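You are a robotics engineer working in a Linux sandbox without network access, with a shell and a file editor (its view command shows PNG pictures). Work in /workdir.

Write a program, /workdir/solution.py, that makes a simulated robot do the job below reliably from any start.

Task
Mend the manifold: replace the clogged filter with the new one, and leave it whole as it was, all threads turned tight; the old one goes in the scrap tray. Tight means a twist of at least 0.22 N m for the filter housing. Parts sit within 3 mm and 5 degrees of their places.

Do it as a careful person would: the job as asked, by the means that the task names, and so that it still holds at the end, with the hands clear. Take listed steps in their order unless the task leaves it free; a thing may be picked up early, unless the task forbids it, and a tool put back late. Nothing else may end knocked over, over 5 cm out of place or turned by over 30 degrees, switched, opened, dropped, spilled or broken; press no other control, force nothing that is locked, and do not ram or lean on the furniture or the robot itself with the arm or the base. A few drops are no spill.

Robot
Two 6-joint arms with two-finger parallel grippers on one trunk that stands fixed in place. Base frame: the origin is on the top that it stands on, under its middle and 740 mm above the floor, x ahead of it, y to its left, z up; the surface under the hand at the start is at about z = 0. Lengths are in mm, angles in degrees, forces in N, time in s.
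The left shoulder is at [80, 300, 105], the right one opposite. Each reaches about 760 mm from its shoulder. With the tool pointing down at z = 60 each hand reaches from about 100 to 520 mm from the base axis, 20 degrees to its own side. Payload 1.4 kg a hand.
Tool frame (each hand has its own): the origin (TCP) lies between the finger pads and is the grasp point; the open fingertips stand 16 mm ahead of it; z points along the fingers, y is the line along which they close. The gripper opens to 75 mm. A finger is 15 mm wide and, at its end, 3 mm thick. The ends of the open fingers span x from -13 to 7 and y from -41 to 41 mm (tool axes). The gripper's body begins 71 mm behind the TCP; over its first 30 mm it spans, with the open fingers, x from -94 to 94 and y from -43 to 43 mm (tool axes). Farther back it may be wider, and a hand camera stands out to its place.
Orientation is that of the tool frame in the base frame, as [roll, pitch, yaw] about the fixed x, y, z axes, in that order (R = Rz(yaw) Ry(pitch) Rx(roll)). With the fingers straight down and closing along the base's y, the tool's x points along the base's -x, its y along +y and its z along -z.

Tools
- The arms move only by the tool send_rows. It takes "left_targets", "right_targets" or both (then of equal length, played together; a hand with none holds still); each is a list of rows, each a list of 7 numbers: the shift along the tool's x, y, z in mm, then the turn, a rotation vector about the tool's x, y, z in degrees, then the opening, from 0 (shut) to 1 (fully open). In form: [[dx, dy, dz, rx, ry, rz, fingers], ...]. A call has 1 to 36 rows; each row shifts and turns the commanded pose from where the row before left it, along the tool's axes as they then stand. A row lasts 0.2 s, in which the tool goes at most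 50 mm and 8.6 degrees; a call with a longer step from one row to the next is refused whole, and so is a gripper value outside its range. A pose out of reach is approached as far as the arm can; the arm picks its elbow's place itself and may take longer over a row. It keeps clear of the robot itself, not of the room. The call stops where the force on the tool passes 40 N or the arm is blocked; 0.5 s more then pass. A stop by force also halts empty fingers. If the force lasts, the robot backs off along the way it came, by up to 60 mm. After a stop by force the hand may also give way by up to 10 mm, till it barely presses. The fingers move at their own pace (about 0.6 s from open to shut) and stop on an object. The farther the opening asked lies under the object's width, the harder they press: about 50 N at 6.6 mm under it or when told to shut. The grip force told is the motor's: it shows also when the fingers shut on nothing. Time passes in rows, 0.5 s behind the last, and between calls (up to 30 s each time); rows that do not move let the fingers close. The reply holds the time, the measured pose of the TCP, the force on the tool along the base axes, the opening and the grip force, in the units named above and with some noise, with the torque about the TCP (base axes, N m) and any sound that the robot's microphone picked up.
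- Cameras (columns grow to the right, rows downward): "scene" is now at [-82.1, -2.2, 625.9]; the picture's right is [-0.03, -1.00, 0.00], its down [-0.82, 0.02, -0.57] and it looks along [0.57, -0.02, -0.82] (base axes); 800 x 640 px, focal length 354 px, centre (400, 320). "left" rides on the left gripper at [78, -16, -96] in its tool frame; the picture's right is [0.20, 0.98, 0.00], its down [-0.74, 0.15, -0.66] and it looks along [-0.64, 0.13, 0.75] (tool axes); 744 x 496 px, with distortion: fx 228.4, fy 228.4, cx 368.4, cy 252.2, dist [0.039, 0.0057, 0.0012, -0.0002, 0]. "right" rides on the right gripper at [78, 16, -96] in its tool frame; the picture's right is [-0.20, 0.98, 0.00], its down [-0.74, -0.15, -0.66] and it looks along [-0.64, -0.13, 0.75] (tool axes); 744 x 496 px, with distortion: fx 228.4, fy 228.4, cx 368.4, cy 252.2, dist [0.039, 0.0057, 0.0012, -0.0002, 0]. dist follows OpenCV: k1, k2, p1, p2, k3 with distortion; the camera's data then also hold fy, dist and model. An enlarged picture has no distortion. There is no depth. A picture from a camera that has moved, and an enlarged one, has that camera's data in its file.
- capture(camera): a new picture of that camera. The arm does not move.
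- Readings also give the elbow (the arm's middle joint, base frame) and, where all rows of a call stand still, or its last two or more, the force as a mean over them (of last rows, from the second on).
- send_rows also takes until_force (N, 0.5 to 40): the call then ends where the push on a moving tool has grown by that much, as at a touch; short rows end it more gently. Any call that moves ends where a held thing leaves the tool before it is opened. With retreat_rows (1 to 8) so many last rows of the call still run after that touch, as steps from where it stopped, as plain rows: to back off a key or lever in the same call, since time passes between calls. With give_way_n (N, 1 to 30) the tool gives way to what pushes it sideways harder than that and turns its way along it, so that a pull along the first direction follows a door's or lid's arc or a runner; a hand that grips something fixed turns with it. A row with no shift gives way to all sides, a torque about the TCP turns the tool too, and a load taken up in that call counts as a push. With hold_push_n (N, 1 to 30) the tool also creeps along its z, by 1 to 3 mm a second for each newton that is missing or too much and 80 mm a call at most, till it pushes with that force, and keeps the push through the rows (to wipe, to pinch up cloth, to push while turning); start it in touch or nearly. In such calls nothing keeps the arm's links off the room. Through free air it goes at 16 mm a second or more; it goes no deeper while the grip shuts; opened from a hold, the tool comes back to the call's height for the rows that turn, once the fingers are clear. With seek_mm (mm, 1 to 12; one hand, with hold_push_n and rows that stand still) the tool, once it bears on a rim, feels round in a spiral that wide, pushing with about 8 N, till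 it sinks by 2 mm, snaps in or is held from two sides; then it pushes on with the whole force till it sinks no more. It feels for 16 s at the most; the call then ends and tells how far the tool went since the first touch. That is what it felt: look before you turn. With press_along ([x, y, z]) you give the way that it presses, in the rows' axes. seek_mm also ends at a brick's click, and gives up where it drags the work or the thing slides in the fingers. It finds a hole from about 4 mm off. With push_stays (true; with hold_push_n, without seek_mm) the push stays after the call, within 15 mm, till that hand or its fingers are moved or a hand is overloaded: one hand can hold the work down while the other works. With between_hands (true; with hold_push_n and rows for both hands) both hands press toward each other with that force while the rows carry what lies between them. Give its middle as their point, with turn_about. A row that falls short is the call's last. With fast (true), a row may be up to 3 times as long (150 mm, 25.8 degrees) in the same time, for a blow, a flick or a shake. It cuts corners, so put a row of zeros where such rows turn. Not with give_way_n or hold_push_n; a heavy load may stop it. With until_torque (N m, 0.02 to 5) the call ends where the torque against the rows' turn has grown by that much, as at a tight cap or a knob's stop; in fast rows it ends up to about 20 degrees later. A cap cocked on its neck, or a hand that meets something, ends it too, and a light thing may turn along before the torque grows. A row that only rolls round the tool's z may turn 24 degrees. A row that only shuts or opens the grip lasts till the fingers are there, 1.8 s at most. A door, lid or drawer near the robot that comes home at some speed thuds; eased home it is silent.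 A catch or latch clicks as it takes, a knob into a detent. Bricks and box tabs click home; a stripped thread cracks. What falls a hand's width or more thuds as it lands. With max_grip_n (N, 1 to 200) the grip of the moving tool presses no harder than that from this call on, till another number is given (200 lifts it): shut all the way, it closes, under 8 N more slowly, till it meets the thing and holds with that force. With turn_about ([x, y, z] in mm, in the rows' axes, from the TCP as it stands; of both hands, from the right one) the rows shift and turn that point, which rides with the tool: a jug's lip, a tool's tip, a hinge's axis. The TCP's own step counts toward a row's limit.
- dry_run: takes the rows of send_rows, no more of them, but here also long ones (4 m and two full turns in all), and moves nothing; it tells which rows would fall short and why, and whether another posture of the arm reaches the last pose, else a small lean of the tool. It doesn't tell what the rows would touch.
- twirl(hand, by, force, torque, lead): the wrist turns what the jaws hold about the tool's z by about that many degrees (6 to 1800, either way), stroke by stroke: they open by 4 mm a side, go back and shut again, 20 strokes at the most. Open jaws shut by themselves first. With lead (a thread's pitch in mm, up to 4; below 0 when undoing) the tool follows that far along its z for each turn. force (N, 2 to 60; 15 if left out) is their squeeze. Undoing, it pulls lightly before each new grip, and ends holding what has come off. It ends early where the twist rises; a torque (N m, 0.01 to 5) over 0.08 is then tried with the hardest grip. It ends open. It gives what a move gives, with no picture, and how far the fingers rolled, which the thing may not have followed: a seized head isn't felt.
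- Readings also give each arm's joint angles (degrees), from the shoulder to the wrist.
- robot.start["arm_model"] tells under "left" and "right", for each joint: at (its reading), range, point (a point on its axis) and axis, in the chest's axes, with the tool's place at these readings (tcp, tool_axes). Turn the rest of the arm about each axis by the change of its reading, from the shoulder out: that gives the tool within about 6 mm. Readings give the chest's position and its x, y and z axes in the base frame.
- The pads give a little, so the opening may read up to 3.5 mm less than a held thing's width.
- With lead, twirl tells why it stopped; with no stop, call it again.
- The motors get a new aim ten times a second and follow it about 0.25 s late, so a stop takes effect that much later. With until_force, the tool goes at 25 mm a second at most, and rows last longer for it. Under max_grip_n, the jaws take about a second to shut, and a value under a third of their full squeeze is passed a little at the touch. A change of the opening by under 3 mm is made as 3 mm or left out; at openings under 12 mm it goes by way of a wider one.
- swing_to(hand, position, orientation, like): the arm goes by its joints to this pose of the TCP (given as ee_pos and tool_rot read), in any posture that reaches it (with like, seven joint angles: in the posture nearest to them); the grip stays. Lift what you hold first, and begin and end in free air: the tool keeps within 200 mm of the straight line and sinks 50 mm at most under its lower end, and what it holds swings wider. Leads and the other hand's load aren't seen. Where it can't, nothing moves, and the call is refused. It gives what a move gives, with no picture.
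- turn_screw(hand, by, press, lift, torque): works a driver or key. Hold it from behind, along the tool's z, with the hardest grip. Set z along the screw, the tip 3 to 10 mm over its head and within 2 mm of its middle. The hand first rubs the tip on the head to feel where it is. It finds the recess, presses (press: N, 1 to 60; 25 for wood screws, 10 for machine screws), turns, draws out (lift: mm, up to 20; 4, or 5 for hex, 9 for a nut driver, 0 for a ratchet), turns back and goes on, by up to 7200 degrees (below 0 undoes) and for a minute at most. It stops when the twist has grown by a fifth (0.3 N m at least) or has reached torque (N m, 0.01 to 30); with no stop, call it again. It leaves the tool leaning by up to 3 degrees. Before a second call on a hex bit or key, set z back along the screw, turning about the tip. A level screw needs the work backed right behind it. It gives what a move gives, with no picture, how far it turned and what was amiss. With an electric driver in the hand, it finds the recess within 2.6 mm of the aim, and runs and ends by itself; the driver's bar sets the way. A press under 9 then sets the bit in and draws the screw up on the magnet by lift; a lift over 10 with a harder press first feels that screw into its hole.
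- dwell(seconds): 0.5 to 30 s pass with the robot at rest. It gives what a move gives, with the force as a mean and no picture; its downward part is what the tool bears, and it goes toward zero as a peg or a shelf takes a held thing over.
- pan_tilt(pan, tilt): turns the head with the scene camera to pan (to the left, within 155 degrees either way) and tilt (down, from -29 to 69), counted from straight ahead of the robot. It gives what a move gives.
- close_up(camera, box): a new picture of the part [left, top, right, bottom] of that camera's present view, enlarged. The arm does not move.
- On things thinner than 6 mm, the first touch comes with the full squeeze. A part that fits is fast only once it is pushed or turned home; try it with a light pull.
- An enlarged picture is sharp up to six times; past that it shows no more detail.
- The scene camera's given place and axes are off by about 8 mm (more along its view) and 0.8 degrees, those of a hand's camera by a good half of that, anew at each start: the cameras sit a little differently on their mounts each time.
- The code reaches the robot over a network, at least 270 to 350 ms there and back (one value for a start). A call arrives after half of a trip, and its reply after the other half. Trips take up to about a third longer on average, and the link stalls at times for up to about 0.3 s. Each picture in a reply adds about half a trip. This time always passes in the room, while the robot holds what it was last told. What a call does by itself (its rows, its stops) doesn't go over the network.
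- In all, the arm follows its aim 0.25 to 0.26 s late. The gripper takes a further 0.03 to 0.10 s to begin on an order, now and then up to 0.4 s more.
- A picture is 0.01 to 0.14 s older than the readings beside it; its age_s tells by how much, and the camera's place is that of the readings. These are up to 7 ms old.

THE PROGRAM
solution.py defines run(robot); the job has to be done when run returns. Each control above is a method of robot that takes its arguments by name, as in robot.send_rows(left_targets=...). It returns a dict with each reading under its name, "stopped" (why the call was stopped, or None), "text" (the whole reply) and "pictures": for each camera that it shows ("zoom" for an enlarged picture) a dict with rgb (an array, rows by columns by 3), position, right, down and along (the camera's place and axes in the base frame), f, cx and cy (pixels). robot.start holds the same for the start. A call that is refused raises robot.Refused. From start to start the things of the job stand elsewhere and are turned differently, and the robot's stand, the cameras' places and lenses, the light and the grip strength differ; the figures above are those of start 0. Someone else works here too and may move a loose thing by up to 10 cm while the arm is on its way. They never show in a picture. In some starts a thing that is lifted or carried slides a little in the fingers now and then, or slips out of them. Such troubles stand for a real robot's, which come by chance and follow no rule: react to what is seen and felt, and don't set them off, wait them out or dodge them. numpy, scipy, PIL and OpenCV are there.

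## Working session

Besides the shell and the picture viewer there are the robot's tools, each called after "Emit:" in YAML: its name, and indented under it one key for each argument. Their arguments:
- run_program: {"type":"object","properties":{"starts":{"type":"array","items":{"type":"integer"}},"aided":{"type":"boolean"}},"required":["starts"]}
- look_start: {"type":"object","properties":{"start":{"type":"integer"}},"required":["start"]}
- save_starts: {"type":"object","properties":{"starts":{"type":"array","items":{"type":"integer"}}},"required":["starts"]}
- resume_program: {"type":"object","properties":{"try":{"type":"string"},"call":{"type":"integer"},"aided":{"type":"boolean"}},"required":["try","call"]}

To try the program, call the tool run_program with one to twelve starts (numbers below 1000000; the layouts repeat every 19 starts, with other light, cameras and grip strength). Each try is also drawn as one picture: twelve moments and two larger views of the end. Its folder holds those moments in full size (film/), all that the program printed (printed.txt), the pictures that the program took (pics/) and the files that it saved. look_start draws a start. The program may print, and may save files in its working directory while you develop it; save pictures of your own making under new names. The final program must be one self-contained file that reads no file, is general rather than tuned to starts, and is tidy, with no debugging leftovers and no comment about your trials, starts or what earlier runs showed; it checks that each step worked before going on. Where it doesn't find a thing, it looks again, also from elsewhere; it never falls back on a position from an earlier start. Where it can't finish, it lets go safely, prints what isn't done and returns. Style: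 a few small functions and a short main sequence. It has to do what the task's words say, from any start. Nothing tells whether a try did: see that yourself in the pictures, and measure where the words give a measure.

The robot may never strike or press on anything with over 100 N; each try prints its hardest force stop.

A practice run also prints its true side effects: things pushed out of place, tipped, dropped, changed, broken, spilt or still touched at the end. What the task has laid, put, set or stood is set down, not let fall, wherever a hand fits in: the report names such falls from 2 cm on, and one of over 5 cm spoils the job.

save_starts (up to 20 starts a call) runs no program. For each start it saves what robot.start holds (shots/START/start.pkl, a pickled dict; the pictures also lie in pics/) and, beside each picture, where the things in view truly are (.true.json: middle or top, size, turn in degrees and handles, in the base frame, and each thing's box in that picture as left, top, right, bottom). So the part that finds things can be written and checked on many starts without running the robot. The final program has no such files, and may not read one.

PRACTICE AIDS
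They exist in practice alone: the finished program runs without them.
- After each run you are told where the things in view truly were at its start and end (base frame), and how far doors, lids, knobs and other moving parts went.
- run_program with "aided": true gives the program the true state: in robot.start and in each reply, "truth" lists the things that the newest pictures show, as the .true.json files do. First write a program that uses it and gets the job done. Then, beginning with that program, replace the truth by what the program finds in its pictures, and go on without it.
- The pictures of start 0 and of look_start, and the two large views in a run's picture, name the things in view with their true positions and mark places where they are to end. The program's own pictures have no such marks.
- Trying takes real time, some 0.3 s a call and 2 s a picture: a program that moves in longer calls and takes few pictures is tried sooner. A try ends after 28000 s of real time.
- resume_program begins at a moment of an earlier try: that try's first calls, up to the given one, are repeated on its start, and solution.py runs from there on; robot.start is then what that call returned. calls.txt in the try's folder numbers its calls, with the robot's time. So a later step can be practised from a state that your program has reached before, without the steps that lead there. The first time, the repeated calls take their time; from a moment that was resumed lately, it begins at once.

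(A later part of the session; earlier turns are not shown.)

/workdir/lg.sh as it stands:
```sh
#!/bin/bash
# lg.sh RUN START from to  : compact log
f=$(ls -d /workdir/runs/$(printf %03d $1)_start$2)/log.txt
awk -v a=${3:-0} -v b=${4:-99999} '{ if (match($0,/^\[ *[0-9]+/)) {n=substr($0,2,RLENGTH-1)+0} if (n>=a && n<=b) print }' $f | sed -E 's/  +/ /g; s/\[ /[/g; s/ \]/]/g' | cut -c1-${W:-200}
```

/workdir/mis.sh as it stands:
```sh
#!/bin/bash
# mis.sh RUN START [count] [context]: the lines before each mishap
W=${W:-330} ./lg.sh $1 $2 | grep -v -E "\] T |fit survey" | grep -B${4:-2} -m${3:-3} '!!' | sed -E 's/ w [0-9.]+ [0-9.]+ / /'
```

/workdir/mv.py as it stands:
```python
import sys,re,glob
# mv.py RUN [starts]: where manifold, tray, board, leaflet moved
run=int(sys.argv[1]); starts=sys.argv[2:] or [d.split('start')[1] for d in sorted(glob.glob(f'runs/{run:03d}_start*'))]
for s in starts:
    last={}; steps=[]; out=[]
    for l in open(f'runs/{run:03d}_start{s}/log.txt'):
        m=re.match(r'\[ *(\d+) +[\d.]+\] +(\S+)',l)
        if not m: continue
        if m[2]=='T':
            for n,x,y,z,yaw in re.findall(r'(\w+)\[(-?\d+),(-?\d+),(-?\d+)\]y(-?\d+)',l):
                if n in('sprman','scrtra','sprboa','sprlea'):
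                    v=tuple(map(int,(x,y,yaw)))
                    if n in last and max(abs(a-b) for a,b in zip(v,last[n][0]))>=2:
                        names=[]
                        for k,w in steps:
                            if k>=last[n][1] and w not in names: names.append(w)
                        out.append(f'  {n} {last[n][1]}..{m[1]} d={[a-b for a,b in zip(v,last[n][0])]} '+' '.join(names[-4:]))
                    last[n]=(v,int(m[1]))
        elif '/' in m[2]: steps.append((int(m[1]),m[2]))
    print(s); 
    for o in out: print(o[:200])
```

Emit:
run_program:
  starts: [174,168,179,187,198,180,181,182,183,184,185,186]
  aided: true

```text
start 174: the program ran to its end; ended at 915 s after 512 calls; force stops 0; side effects: none; picture: runs/038_start174/film.png
truly, at the start (base frame, mm): sprayer manifold middle [326.0, -27.0, 61.0], turned -81.0 degrees; new filter middle [336.0, -238.0, 44.0], turned 118.0 degrees; filter housing middle [326.0, -27.0, 104.0], turned -81.0 degrees; scrap tray inside top [274.0, 265.0, 4.0], turned -79.0 degrees; sprayer parts board middle [318.0, -305.0, 12.0], turned -103.0 degrees; scrap tray middle [274.0, 265.0, 15.0], turned -79.0 degrees; sprayer leaflet middle [581.0, -23.0, 133.0], turned -83.0 degrees
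truly, at the end (base frame, mm): sprayer manifold middle [326.0, -27.0, 61.0], turned -81.0 degrees; filter housing middle [326.0, -27.0, 104.0], turned -113.0 degrees; clogged filter middle [274.0, 271.0, 17.0], turned 162.0 degrees; scrap tray inside top [274.0, 265.0, 4.0], turned -79.0 degrees; sprayer parts board middle [318.0, -305.0, 12.0], turned -103.0 degrees; scrap tray middle [274.0, 265.0, 15.0], turned -79.0 degrees; laser level switch middle [370.0, -870.0, 147.0], turned to -10.0 degrees (shut -10.0, open 10.0)
truly, parts that move: laser level switch turns from -10 (shut) to 10 (open) degrees: -10 at the start, -10 to -10 on the way, -10 at the end
The manifold is mended.

start 168: the program ran to its end; ended at 1057 s after 634 calls; force stops 0; side effects: none; picture: runs/038_start168/film.png
truly, at the start (base frame, mm): sprayer manifold middle [273.0, 22.0, 61.0], turned -73.0 degrees; new filter middle [372.0, -220.0, 13.0], turned -82.0 degrees; filter housing middle [273.0, 22.0, 104.0], turned -73.0 degrees; scrap tray inside top [244.0, 232.0, 4.0], turned -110.0 degrees; sprayer parts board middle [241.0, -273.0, 12.0], turned -84.0 degrees; scrap tray middle [244.0, 232.0, 15.0], turned -110.0 degrees; sprayer leaflet middle [523.0, 125.0, 133.0], turned -83.0 degrees
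truly, at the end (base frame, mm): sprayer manifold middle [273.0, 22.0, 61.0], turned -73.0 degrees; filter housing middle [273.0, 22.0, 104.0], turned -82.0 degrees; clogged filter middle [250.0, 219.0, 17.0], turned 170.0 degrees; scrap tray inside top [244.0, 232.0, 4.0], turned -110.0 degrees; sprayer parts board middle [238.0, -274.0, 12.0], turned -83.0 degrees; scrap tray middle [244.0, 232.0, 15.0], turned -110.0 degrees; laser level switch middle [320.0, -820.0, 147.0], turned to -10.0 degrees (shut -10.0, open 10.0); laser level middle [320.0, -820.0, 95.0], turned 90.0 degrees; sprayer leaflet middle [523.0, 125.0, 133.0], turned -83.0 degrees
truly, parts that move: pendulum lock turns from -10 (shut) to 10 (open) degrees: -10 at the start, -10 to -10 on the way, -10 at the end; laser level switch turns from -10 (shut) to 10 (open) degrees: -10 at the start, -10 to -10 on the way, -10 at the end
Looking again: the new filter slipped out of the fingers.
Looking again: the new filter slipped out of the fingers.
The manifold is mended.

start 179: the program ran to its end; ended at 1003 s after 562 calls; force stops 0; side effects: none; picture: runs/038_start179/film.png
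truly, at the start (base frame, mm): sprayer manifold middle [188.0, -11.0, 61.0], turned -114.0 degrees; new filter middle [425.0, -247.0, 13.0], turned -94.0 degrees; filter housing middle [188.0, -11.0, 104.0], turned -114.0 degrees; scrap tray inside top [374.0, 225.0, 4.0], turned -68.0 degrees; scrap tray middle [374.0, 225.0, 15.0], turned -68.0 degrees; sprayer parts board middle [279.0, -285.0, 12.0], turned -93.0 degrees; sprayer leaflet middle [587.0, 4.0, 133.0], turned -93.0 degrees
truly, at the end (base frame, mm): sprayer manifold middle [188.0, -10.0, 61.0], turned -114.0 degrees; filter housing middle [188.0, -10.0, 104.0], turned -98.0 degrees; clogged filter middle [376.0, 219.0, 17.0], turned -2.0 degrees; scrap tray inside top [380.0, 225.0, 4.0], turned -70.0 degrees; sprayer parts board middle [279.0, -283.0, 12.0], turned -93.0 degrees; scrap tray middle [380.0, 225.0, 15.0], turned -70.0 degrees
The manifold is mended.

start 187: the program ran to its end; ended at 1008 s after 587 calls; force stops 0; side effects: none; picture: runs/038_start187/film.png
truly, at the start (base frame, mm): sprayer manifold middle [273.0, 22.0, 61.0], turned -73.0 degrees; new filter middle [372.0, -220.0, 13.0], turned -82.0 degrees; filter housing middle [273.0, 22.0, 104.0], turned -73.0 degrees; scrap tray inside top [244.0, 232.0, 4.0], turned -110.0 degrees; sprayer parts board middle [241.0, -273.0, 12.0], turned -84.0 degrees; scrap tray middle [244.0, 232.0, 15.0], turned -110.0 degrees; sprayer leaflet middle [523.0, 125.0, 133.0], turned -83.0 degrees
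truly, at the end (base frame, mm): sprayer manifold middle [273.0, 22.0, 61.0], turned -73.0 degrees; filter housing middle [273.0, 22.0, 104.0], turned -99.0 degrees; clogged filter middle [240.0, 238.0, 17.0], turned -31.0 degrees; scrap tray inside top [244.0, 232.0, 4.0], turned -110.0 degrees; sprayer parts board middle [238.0, -274.0, 12.0], turned -83.0 degrees; scrap tray middle [244.0, 232.0, 15.0], turned -110.0 degrees; laser level switch middle [320.0, -820.0, 147.0], turned to -10.0 degrees (shut -10.0, open 10.0); laser level middle [320.0, -820.0, 95.0], turned 90.0 degrees; sprayer leaflet middle [523.0, 125.0, 133.0], turned -83.0 degrees
truly, parts that move: laser level switch turns from -10 (shut) to 10 (open) degrees: -10 at the start, -10 to -10 on the way, -10 at the end; pendulum lock turns from -10 (shut) to 10 (open) degrees: -10 at the start, -10 to -10 on the way, -10 at the end
The manifold is mended.

start 198: the program ran to its end; ended at 1011 s after 597 calls; force stops 0; side effects: none; picture: runs/038_start198/film.png
truly, at the start (base frame, mm): sprayer manifold middle [188.0, -11.0, 61.0], turned -114.0 degrees; new filter middle [425.0, -247.0, 13.0], turned -94.0 degrees; filter housing middle [188.0, -11.0, 104.0], turned -114.0 degrees; scrap tray inside top [374.0, 225.0, 4.0], turned -68.0 degrees; scrap tray middle [374.0, 225.0, 15.0], turned -68.0 degrees; sprayer parts board middle [279.0, -285.0, 12.0], turned -93.0 degrees; sprayer leaflet middle [587.0, 4.0, 133.0], turned -93.0 degrees
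truly, at the end (base frame, mm): sprayer manifold middle [188.0, -11.0, 61.0], turned -114.0 degrees; filter housing middle [188.0, -11.0, 104.0], turned -97.0 degrees; clogged filter middle [379.0, 208.0, 17.0], turned 0.0 degrees; scrap tray inside top [374.0, 225.0, 4.0], turned -68.0 degrees; sprayer parts board middle [279.0, -283.0, 12.0], turned -93.0 degrees; scrap tray middle [374.0, 225.0, 15.0], turned -68.0 degrees
The manifold is mended.

start 180: the program ran to its end; ended at 858 s after 483 calls; force stops 0; side effects: none; picture: runs/038_start180/film.png
truly, at the start (base frame, mm): sprayer manifold middle [256.0, 39.0, 61.0], turned -62.0 degrees; new filter middle [392.0, -229.0, 44.0], turned 159.0 degrees; filter housing middle [256.0, 39.0, 104.0], turned -62.0 degrees; scrap tray inside top [327.0, 295.0, 4.0], turned -83.0 degrees; scrap tray middle [327.0, 295.0, 15.0], turned -83.0 degrees; sprayer parts board middle [316.0, -211.0, 12.0], turned -89.0 degrees; sprayer leaflet middle [558.0, 64.0, 133.0], turned -93.0 degrees
truly, at the end (base frame, mm): sprayer manifold middle [256.0, 39.0, 61.0], turned -62.0 degrees; filter housing middle [256.0, 39.0, 104.0], turned -96.0 degrees; clogged filter middle [329.0, 282.0, 17.0], turned 8.0 degrees; scrap tray inside top [327.0, 295.0, 4.0], turned -83.0 degrees; scrap tray middle [327.0, 295.0, 15.0], turned -83.0 degrees; sprayer parts board middle [316.0, -211.0, 12.0], turned -89.0 degrees; laser level switch middle [370.0, -770.0, 147.0], turned to -10.0 degrees (shut -10.0, open 10.0); laser level middle [370.0, -770.0, 95.0], turned 90.0 degrees
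truly, parts that move: laser level switch turns from -10 (shut) to 10 (open) degrees: -10 at the start, -10 to -10 on the way, -10 at the end
The manifold is mended.

start 181: the program ran to its end; ended at 992 s after 593 calls; force stops 0; side effects: none; picture: runs/038_start181/film.png
truly, at the start (base frame, mm): sprayer manifold middle [315.0, 23.0, 61.0], turned -130.0 degrees; new filter middle [341.0, -256.0, 44.0], turned 39.0 degrees; filter housing middle [315.0, 23.0, 104.0], turned -130.0 degrees; scrap tray inside top [349.0, 258.0, 4.0], turned -66.0 degrees; scrap tray middle [349.0, 258.0, 15.0], turned -66.0 degrees; sprayer parts board middle [338.0, -318.0, 12.0], turned -113.0 degrees; sprayer leaflet middle [568.0, 50.0, 133.0], turned -88.0 degrees
truly, at the end (base frame, mm): sprayer manifold middle [315.0, 23.0, 61.0], turned -130.0 degrees; filter housing middle [315.0, 23.0, 104.0], turned -166.0 degrees; clogged filter middle [347.0, 274.0, 17.0], turned 167.0 degrees; scrap tray inside top [349.0, 258.0, 4.0], turned -66.0 degrees; sprayer parts board middle [338.0, -318.0, 12.0], turned -113.0 degrees; scrap tray middle [349.0, 258.0, 15.0], turned -66.0 degrees
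The manifold is mended.

start 182: the program ran to its end; ended at 918 s after 532 calls; force stops 0; side effects: none; picture: runs/038_start182/film.png
truly, at the start (base frame, mm): sprayer manifold middle [243.0, -4.0, 61.0], turned -100.0 degrees; new filter middle [312.0, -314.0, 44.0], turned -137.0 degrees; filter housing middle [243.0, -4.0, 104.0], turned -100.0 degrees; scrap tray inside top [326.0, 204.0, 4.0], turned -120.0 degrees; scrap tray middle [326.0, 204.0, 15.0], turned -120.0 degrees; sprayer parts board middle [276.0, -322.0, 12.0], turned -75.0 degrees; sprayer leaflet middle [556.0, -79.0, 133.0], turned -88.0 degrees
truly, at the end (base frame, mm): sprayer manifold middle [243.0, -4.0, 61.0], turned -100.0 degrees; filter housing middle [243.0, -4.0, 104.0], turned -139.0 degrees; clogged filter middle [331.0, 218.0, 17.0], turned 158.0 degrees; scrap tray inside top [326.0, 204.0, 4.0], turned -120.0 degrees; sprayer parts board middle [276.0, -322.0, 12.0], turned -75.0 degrees; scrap tray middle [326.0, 204.0, 15.0], turned -120.0 degrees; laser level switch middle [370.0, -870.0, 147.0], turned to -10.0 degrees (shut -10.0, open 10.0)
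truly, parts that move: laser level switch turns from -10 (shut) to 10 (open) degrees: -10 at the start, -10 to -10 on the way, -10 at the end
Looking again: the new filter slipped out of the fingers.
The manifold is mended.

start 183: the program ran to its end; ended at 916 s after 508 calls; force stops 0; side effects: none; picture: runs/038_start183/film.png
truly, at the start (base frame, mm): sprayer manifold middle [244.0, -9.0, 61.0], turned -71.0 degrees; new filter middle [435.0, -217.0, 35.0], turned -96.0 degrees; filter housing middle [244.0, -9.0, 104.0], turned -71.0 degrees; scrap tray inside top [342.0, 261.0, 4.0], turned -97.0 degrees; scrap tray middle [342.0, 261.0, 15.0], turned -97.0 degrees; sprayer parts board middle [287.0, -312.0, 12.0], turned -97.0 degrees; sprayer leaflet middle [584.0, -74.0, 133.0], turned -91.0 degrees
truly, at the end (base frame, mm): sprayer manifold middle [244.0, -9.0, 61.0], turned -71.0 degrees; filter housing middle [244.0, -9.0, 104.0], turned -23.0 degrees; clogged filter middle [349.0, 253.0, 17.0], turned -3.0 degrees; scrap tray inside top [342.0, 261.0, 4.0], turned -97.0 degrees; sprayer parts board middle [287.0, -312.0, 12.0], turned -97.0 degrees; scrap tray middle [342.0, 261.0, 15.0], turned -97.0 degrees; laser level switch middle [370.0, -870.0, 147.0], turned to -10.0 degrees (shut -10.0, open 10.0)
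truly, parts that move: laser level switch turns from -10 (shut) to 10 (open) degrees: -10 at the start, -10 to -10 on the way, -10 at the end
Looking again: the old filter is not where it was.
The manifold is mended.

start 184: the program ran to its end; ended at 822 s after 482 calls; force stops 0; side effects: none; picture: runs/038_start184/film.png
truly, at the start (base frame, mm): sprayer manifold middle [327.0, -41.0, 61.0], turned -66.0 degrees; new filter middle [362.0, -258.0, 44.0], turned -49.0 degrees; filter housing middle [327.0, -41.0, 104.0], turned -66.0 degrees; scrap tray inside top [340.0, 256.0, 4.0], turned -79.0 degrees; scrap tray middle [340.0, 256.0, 15.0], turned -79.0 degrees; sprayer parts board middle [325.0, -274.0, 12.0], turned -101.0 degrees; sprayer leaflet middle [590.0, 45.0, 133.0], turned -88.0 degrees
truly, at the end (base frame, mm): sprayer manifold middle [327.0, -41.0, 61.0], turned -66.0 degrees; filter housing middle [327.0, -41.0, 104.0], turned -41.0 degrees; clogged filter middle [348.0, 262.0, 17.0], turned 164.0 degrees; scrap tray inside top [340.0, 256.0, 4.0], turned -79.0 degrees; sprayer parts board middle [325.0, -274.0, 12.0], turned -101.0 degrees; scrap tray middle [340.0, 256.0, 15.0], turned -79.0 degrees
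The manifold is mended.

start 185: the program ran to its end; ended at 885 s after 499 calls; force stops 0; side effects: none; picture: runs/038_start185/film.png
truly, at the start (base frame, mm): sprayer manifold middle [249.0, 37.0, 61.0], turned -116.0 degrees; new filter middle [324.0, -245.0, 44.0], turned -170.0 degrees; filter housing middle [249.0, 37.0, 104.0], turned -116.0 degrees; scrap tray inside top [233.0, 244.0, 4.0], turned -89.0 degrees; scrap tray middle [233.0, 244.0, 15.0], turned -89.0 degrees; sprayer parts board middle [249.0, -192.0, 12.0], turned -101.0 degrees; sprayer leaflet middle [501.0, -16.0, 133.0], turned -89.0 degrees
truly, at the end (base frame, mm): sprayer manifold middle [249.0, 37.0, 61.0], turned -116.0 degrees; filter housing middle [249.0, 37.0, 104.0], turned -81.0 degrees; clogged filter middle [231.0, 232.0, 17.0], turned -10.0 degrees; scrap tray inside top [233.0, 244.0, 4.0], turned -89.0 degrees; scrap tray middle [233.0, 244.0, 15.0], turned -89.0 degrees; sprayer parts board middle [249.0, -192.0, 12.0], turned -101.0 degrees; laser level switch middle [320.0, -820.0, 147.0], turned to -10.0 degrees (shut -10.0, open 10.0); laser level middle [320.0, -820.0, 95.0], turned 90.0 degrees
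truly, parts that move: laser level switch turns from -10 (shut) to 10 (open) degrees: -10 at the start, -10 to -10 on the way, -10 at the end; pendulum lock turns from -10 (shut) to 10 (open) degrees: -10 at the start, -10 to -10 on the way, -10 at the end
The manifold is mended.

start 186: the program ran to its end; ended at 889 s after 536 calls; force stops 0; side effects: none; picture: runs/038_start186/film.png
truly, at the start (base frame, mm): sprayer manifold middle [194.0, -83.0, 61.0], turned -90.0 degrees; new filter middle [312.0, -328.0, 44.0], turned 16.0 degrees; filter housing middle [194.0, -83.0, 104.0], turned -90.0 degrees; scrap tray inside top [335.0, 209.0, 4.0], turned -100.0 degrees; scrap tray middle [335.0, 209.0, 15.0], turned -100.0 degrees; sprayer parts board middle [255.0, -315.0, 12.0], turned -104.0 degrees; sprayer leaflet middle [551.0, -98.0, 133.0], turned -91.0 degrees
truly, at the end (base frame, mm): sprayer manifold middle [184.0, -93.0, 61.0], turned -81.0 degrees; filter housing middle [184.0, -93.0, 104.0], turned -58.0 degrees; clogged filter middle [336.0, 219.0, 17.0], turned 155.0 degrees; scrap tray inside top [335.0, 209.0, 4.0], turned -100.0 degrees; sprayer parts board middle [255.0, -315.0, 12.0], turned -104.0 degrees; scrap tray middle [335.0, 209.0, 15.0], turned -100.0 degrees
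Looking again: the right hand was held up.
The manifold is mended.
```

```bash
cd /workdir; cp solution.py data/sol038.py; python3 mv.py 38 | tr '\n' ' ' | cut -c1-1200; echo; ./mis.sh 38 186 1 14 | cut -c1-200; echo; ./mis.sh 38 183 1 6 | cut -c1-180; echo; ./mis.sh 38 168 2 4 | cut -c1-240; echo;  ./mis.sh 38 182 1 4 | cut -c1-240
```

```text
168   sprboa 1..209 d=[-3, -1, 1] scrap/set_down/reach scrap/set_down/lower scrap/set_down/open scrap/set_down 174 179   scrtra 1..184 d=[6, 0, -2] scrap/set_down/reach scrap/set_down/lower scrap/set_down/open scrap/set_down   sprboa 1..249 d=[0, 2, 0] scrap/set_down/lower scrap/set_down/open scrap/set_down put_on/set_aside/set_down 180 181 182 183 184 185 186   sprman 1..94 d=[-10, -10, 9] take/reach/held_up clear_hands/caught/comes_free survey/clear_hands/open clear_hands/go_over/travel 187   sprboa 1..212 d=[-3, -1, 1] scrap/set_down/reach scrap/set_down/lower scrap/set_down/open scrap/set_down 198   sprboa 1..263 d=[0, 2, 0] scrap/set_down/open scrap/set_down survey/clear_hands/swing_home put_on/set_aside/set_down 

[75 177.4] take/unscrew/regrip r [197.7 -89.3 124.4] e [-1.3 -1.1 -2.6] [0.2 0.1 0.4] F [-0.5 -1.3 -0.9] M [5 1 4] 
[76 179.1] unscrew/regrip/shut_on r [197.4 -89.1 124.2] e [-1.6 -0.9 -2.8] [-0. 0.1 0.4] F [1. -0.4 -0.1] M [-15 0 2] 
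[77 182.5] set_aside/take/unscrew r [196.6 -91.3 124.7] e [-2.4 -3.1 -2.3] [-0.8 0.6 -1.3] F [-0.1 -1.4 1.4] M [8 39 -2] 
[78 183.7] unscrew/regrip/open r [197.4 -91.2 124.6] e [-1.6 -3. -2.4] [-0.6 0.3 -0.5] F [-0.5 -0.8 0.2] M [-4 -1 -6] 
[79 187.0] take/unscrew/regrip r [199.4 -89.4 125.2] e [0.4 -1.2 -2.2] [0.1 0.1 0.4] F [0.8 -1.6 -1.3] M [2 -1 6] 
[80 188.9] unscrew/regrip/shut_on r [199.9 -88.8 126.2] e [0.9 -0.6 -1.2] [-0. 0.1 0.2] F [0.8 0.3 -1.2] M [-8 -7 3] 
[81 192.3] set_aside/take/unscrew r [196.8 -89.3 127.1] e [-2.2 -1.1 -0.3] [0.2 0.8 -1.2] F [0.4 -1.1 -0.5] M [1 47 -8] 
[82 193.5] unscrew/regrip/open r [196.7 -89.1 127.] e [-2.3 -0.9 -0.4] [0.1 0.5 -0.8] F [-0.4 -0.7 -0.4] M [0 5 1] 
[83 196.9] take/unscrew/regrip r [199. -90.2 125.1] e [0. -2.1 -2.6] [0.2 0.3 0.2] F [-0.1 -1.8 -0.7] M [3 0 0] 
[84 198.6] unscrew/regrip/shut_on r [198.7 -88.9 125.2] e [-0.3 -0.8 -2.5] [0.2 0. 0.2] F [0.2 -0.9 0.6] M [-14 -2 1] 
[85 202.0] set_aside/take/unscrew r [195.9 -89.8 125.6] e [-3.1 -1.7 -2.1] [-0.5 0.1 -0.3] F [-0.7 -0.2 0.7] M [3 3 -1] 
[86 203.7] take/unscrew/comes_free r [196.7 -90.9 143.8] e [0.8 -1.1 -3.8] [-0.4 -0.2 0.2] F [-0.3 1.1 -3.5] M [6 -3 -9] 
[87 205.9] set_aside/take/reach r [192.3 -95. 145.4] e [-5.9 -8. -34.2] [-6.3 3.9 1.1] F [1.4 2.9 -16.6] M [-7 -37 8] 
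[88 207.1] take/reach/held_up r [192.1 -95.9 144.] e [-0.2 -0.9 -1.4] [-0.4 0.1 0.2] F [-1. 1.4 2.1] M [-20 -34 -7] 
[88 207.1] !! Looking again: the right hand was held up.

[178 400.5] scrap/take/shut_on l [235.1 -24.6 137.6] e [-0.3 -0.7 -2.2] [0.1 0.3 -0.1] F [0.1 -1.1 0.6] M [-3 -3 -3] 
[179 401.9] scrap/take/reach l [234.7 -26.3 170.3] e [-1.6 0.1 -1.7] [0. 0.7 -0.3] F [-1.9 2.8 -2.] M [0 5 -2] 
[180 403.3] scrap/take/reach l [235.9 -26.4 202.5] e [-1.8 0.8 -1.1] [-0.3 0.2 -0.3] F [-1.9 2.5 -2.5] M [-6 2 6] 
[181 403.3] fit take/see_held/see filter q=0.42 d=5 [240.6 -33.8 180.] moved [1.3 -1.2 1.4] axis [-1. 4.6 57.1]
[181 403.3] fit take/see_held/see filter q=0.44 d=15 [241.4 -34.7 179.2] moved [2.1 -2.1 0.6] axis [0.2 2.9 57.2]
[181 403.3] fit take/see_held/see filter q=0.45 d=25 [241.3 -34.6 179.3] moved [1.9 -2. 0.7] axis [0.1 3.2 57.2]
[181 403.3] !! Looking again: the old filter is not where it was.

[250 480.8] set_aside/take/reach r [317. -446.9 43.1] e [-1.1 2.3 -5.1] [0.9 0.3 0.2] F [-0.8 0.4 -1.9] M [-1 -1 -4] 
[251 482.0] set_aside/take/reach r [325.9 -457. 55.9] e [-3.8 5.2 -4.9] [1.4 1. 0.2] F [0.4 -1.4 -0.8] M [2 2 5] 
[252 482.0] fit take/see_held/see filter q=0.74 d=5 [345. -439.7 52.] moved [2.3 -1.1 0.9] axis [-42.2 -38.8 -0.6]
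[253 485.2] set_down/go_over/travel r [330.5 -460.1 157.9] e [0.8 2. -25.4] [0.6 0.4 -0.] F [1.2 -1.9 0.7] M [4 3 1] ['stopped in row 5 (right hand): the held thing left the tool; the commanded pose is now the measured one']
[253 485.2] !! Looking again: the new filter slipped out of the fingers.
--
[280 524.7] set_aside/take/reach r [324.4 -437.7 49.] e [-2.8 3.2 -6.7] [0.8 0.6 -0.3] F [0.3 0.9 -1.3] M [0 -6 -4] 
[281 526.0] set_aside/take/reach r [332.1 -444.9 58.6] e [-2.7 1.6 -4.9] [0.7 0.9 -0.6] F [1.3 -1.9 0.8] M [-6 6 0] 
[282 526.0] fit take/see_held/see filter q=0.73 d=5 [353.1 -424.1 54.3] moved [0.4 5.4 0.5] axis [-40.6 -40.5 -1.4]
[283 528.9] set_down/go_over/travel r [334.4 -445.6 153.] e [-0.4 1. -37.9] [0.3 0.6 0.1] F [0.2 -1. -0.3] M [-1 2 -1] ['stopped in row 5 (right hand): the held thing left the tool; the commanded pose is now the measured one']
[283 528.9] !! Looking again: the new filter slipped out of the fingers.

[212 429.6] put_on/take/shut_on r [312. -313.6 65.] e [-0.6 -0.4 0.6] [-0.1 0.2 -0.3] F [0.7 0.2 0.4] M [0 3 -2] 
[213 431.2] put_on/take/reach r [311. -313.5 96.1] e [-2.1 0.4 -3.9] [0.1 0.7 -0.1] F [0.1 0.6 -2.] M [1 -2 -6] 
[214 431.2] fit take/see_held/see filter q=0.95 d=5 [312.6 -318.9 72.9] moved [-0.6 -1.4 0.8] axis [3.2 1.4 57.2]
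[215 434.3] put_on/go_over/travel r [312.4 -313.2 198.3] e [-0.7 0.7 -17.7] [0.1 0.4 0.] F [-1.3 -0.2 -2.3] M [0 -3 -3] ['stopped in row 5 (right hand): the held thing left the tool; the commanded pose is now the measured one']
[215 434.3] !! Looking again: the new filter slipped out of the fingers.
```

```bash
cd /workdir && ls && cat build.sh && wc -l *.py
```

```text
__pycache__
arm.py
bench.py
build.sh
data
dev.py
dev0.py
e1.py
e10.py
e11.py
e2.py
e3.py
e4.py
e5.py
e6.py
e7.py
e8.py
e9.py
ed.py
geom.py
hand.py
head.py
inj.py
job.py
kin.py
lg.sh
main.py
mis.sh
models.py
mont.py
mv.py
off.py
old1
old2
old3
old4
ov.py
ov2.py
ov3.py
pics
plot.py
res.sh
runs
shapes.py
shots
show_truth.py
solution.py
st.py
start0
sub.py
sum18.sh
sum25.py
t1.py
t10.py
t11.py
t12.py
t13.py
t14.py
t15.py
t16.py
t17.py
t18.py
t19.py
t2.py
t20.py
t21.py
t22.py
t23.py
t24.py
t25.py
t26.py
t27.py
t28.py
t29.py
t3.py
t30.py
t31.py
t32.py
t33.py
t34.py
t35.py
t36.py
t37.py
t4.py
t5.py
t6.py
t7.py
t8.py
t9.py
things.py
tm.py
tmp
vision.py
#!/bin/bash
cd /workdir
P="head.py geom.py shapes.py models.py vision.py things.py arm.py hand.py bench.py job.py main.py"
if [ "$1" = final ]; then cat $P > solution.py; else cat $P dev.py $2 > solution.py; fi
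python3 -m py_compile solution.py && wc -l solution.py
   111 arm.py
   171 bench.py
    86 dev.py
    44 dev0.py
    16 e1.py
    23 e10.py
    19 e11.py
    33 e2.py
    13 e3.py
    33 e4.py
    17 e5.py
    16 e6.py
    49 e7.py
    13 e8.py
    13 e9.py
    19 ed.py
    53 geom.py
   158 hand.py
    16 head.py
    28 inj.py
   267 job.py
    35 kin.py
   118 main.py
    21 models.py
     8 mont.py
    21 mv.py
    57 off.py
    18 ov.py
    10 ov2.py
    12 ov3.py
     7 plot.py
    54 shapes.py
     7 show_truth.py
  1362 solution.py
    16 st.py
     8 sub.py
     5 sum25.py
    30 t1.py
    21 t10.py
    20 t11.py
    25 t12.py
     7 t13.py
    33 t14.py
    33 t15.py
    23 t16.py
    15 t17.py
    44 t18.py
    19 t19.py
     6 t2.py
    12 t20.py
     9 t21.py
    13 t22.py
    18 t23.py
    24 t24.py
    38 t25.py
     8 t26.py
    14 t27.py
    20 t28.py
    28 t29.py
    32 t3.py
     3 t30.py
    11 t31.py
     7 t32.py
    14 t33.py
    21 t34.py
    11 t35.py
    22 t36.py
     8 t37.py
    21 t4.py
    24 t5.py
    36 t6.py
    12 t7.py
    20 t8.py
    17 t9.py
   124 things.py
     7 tm.py
   183 vision.py
  3990 total
```

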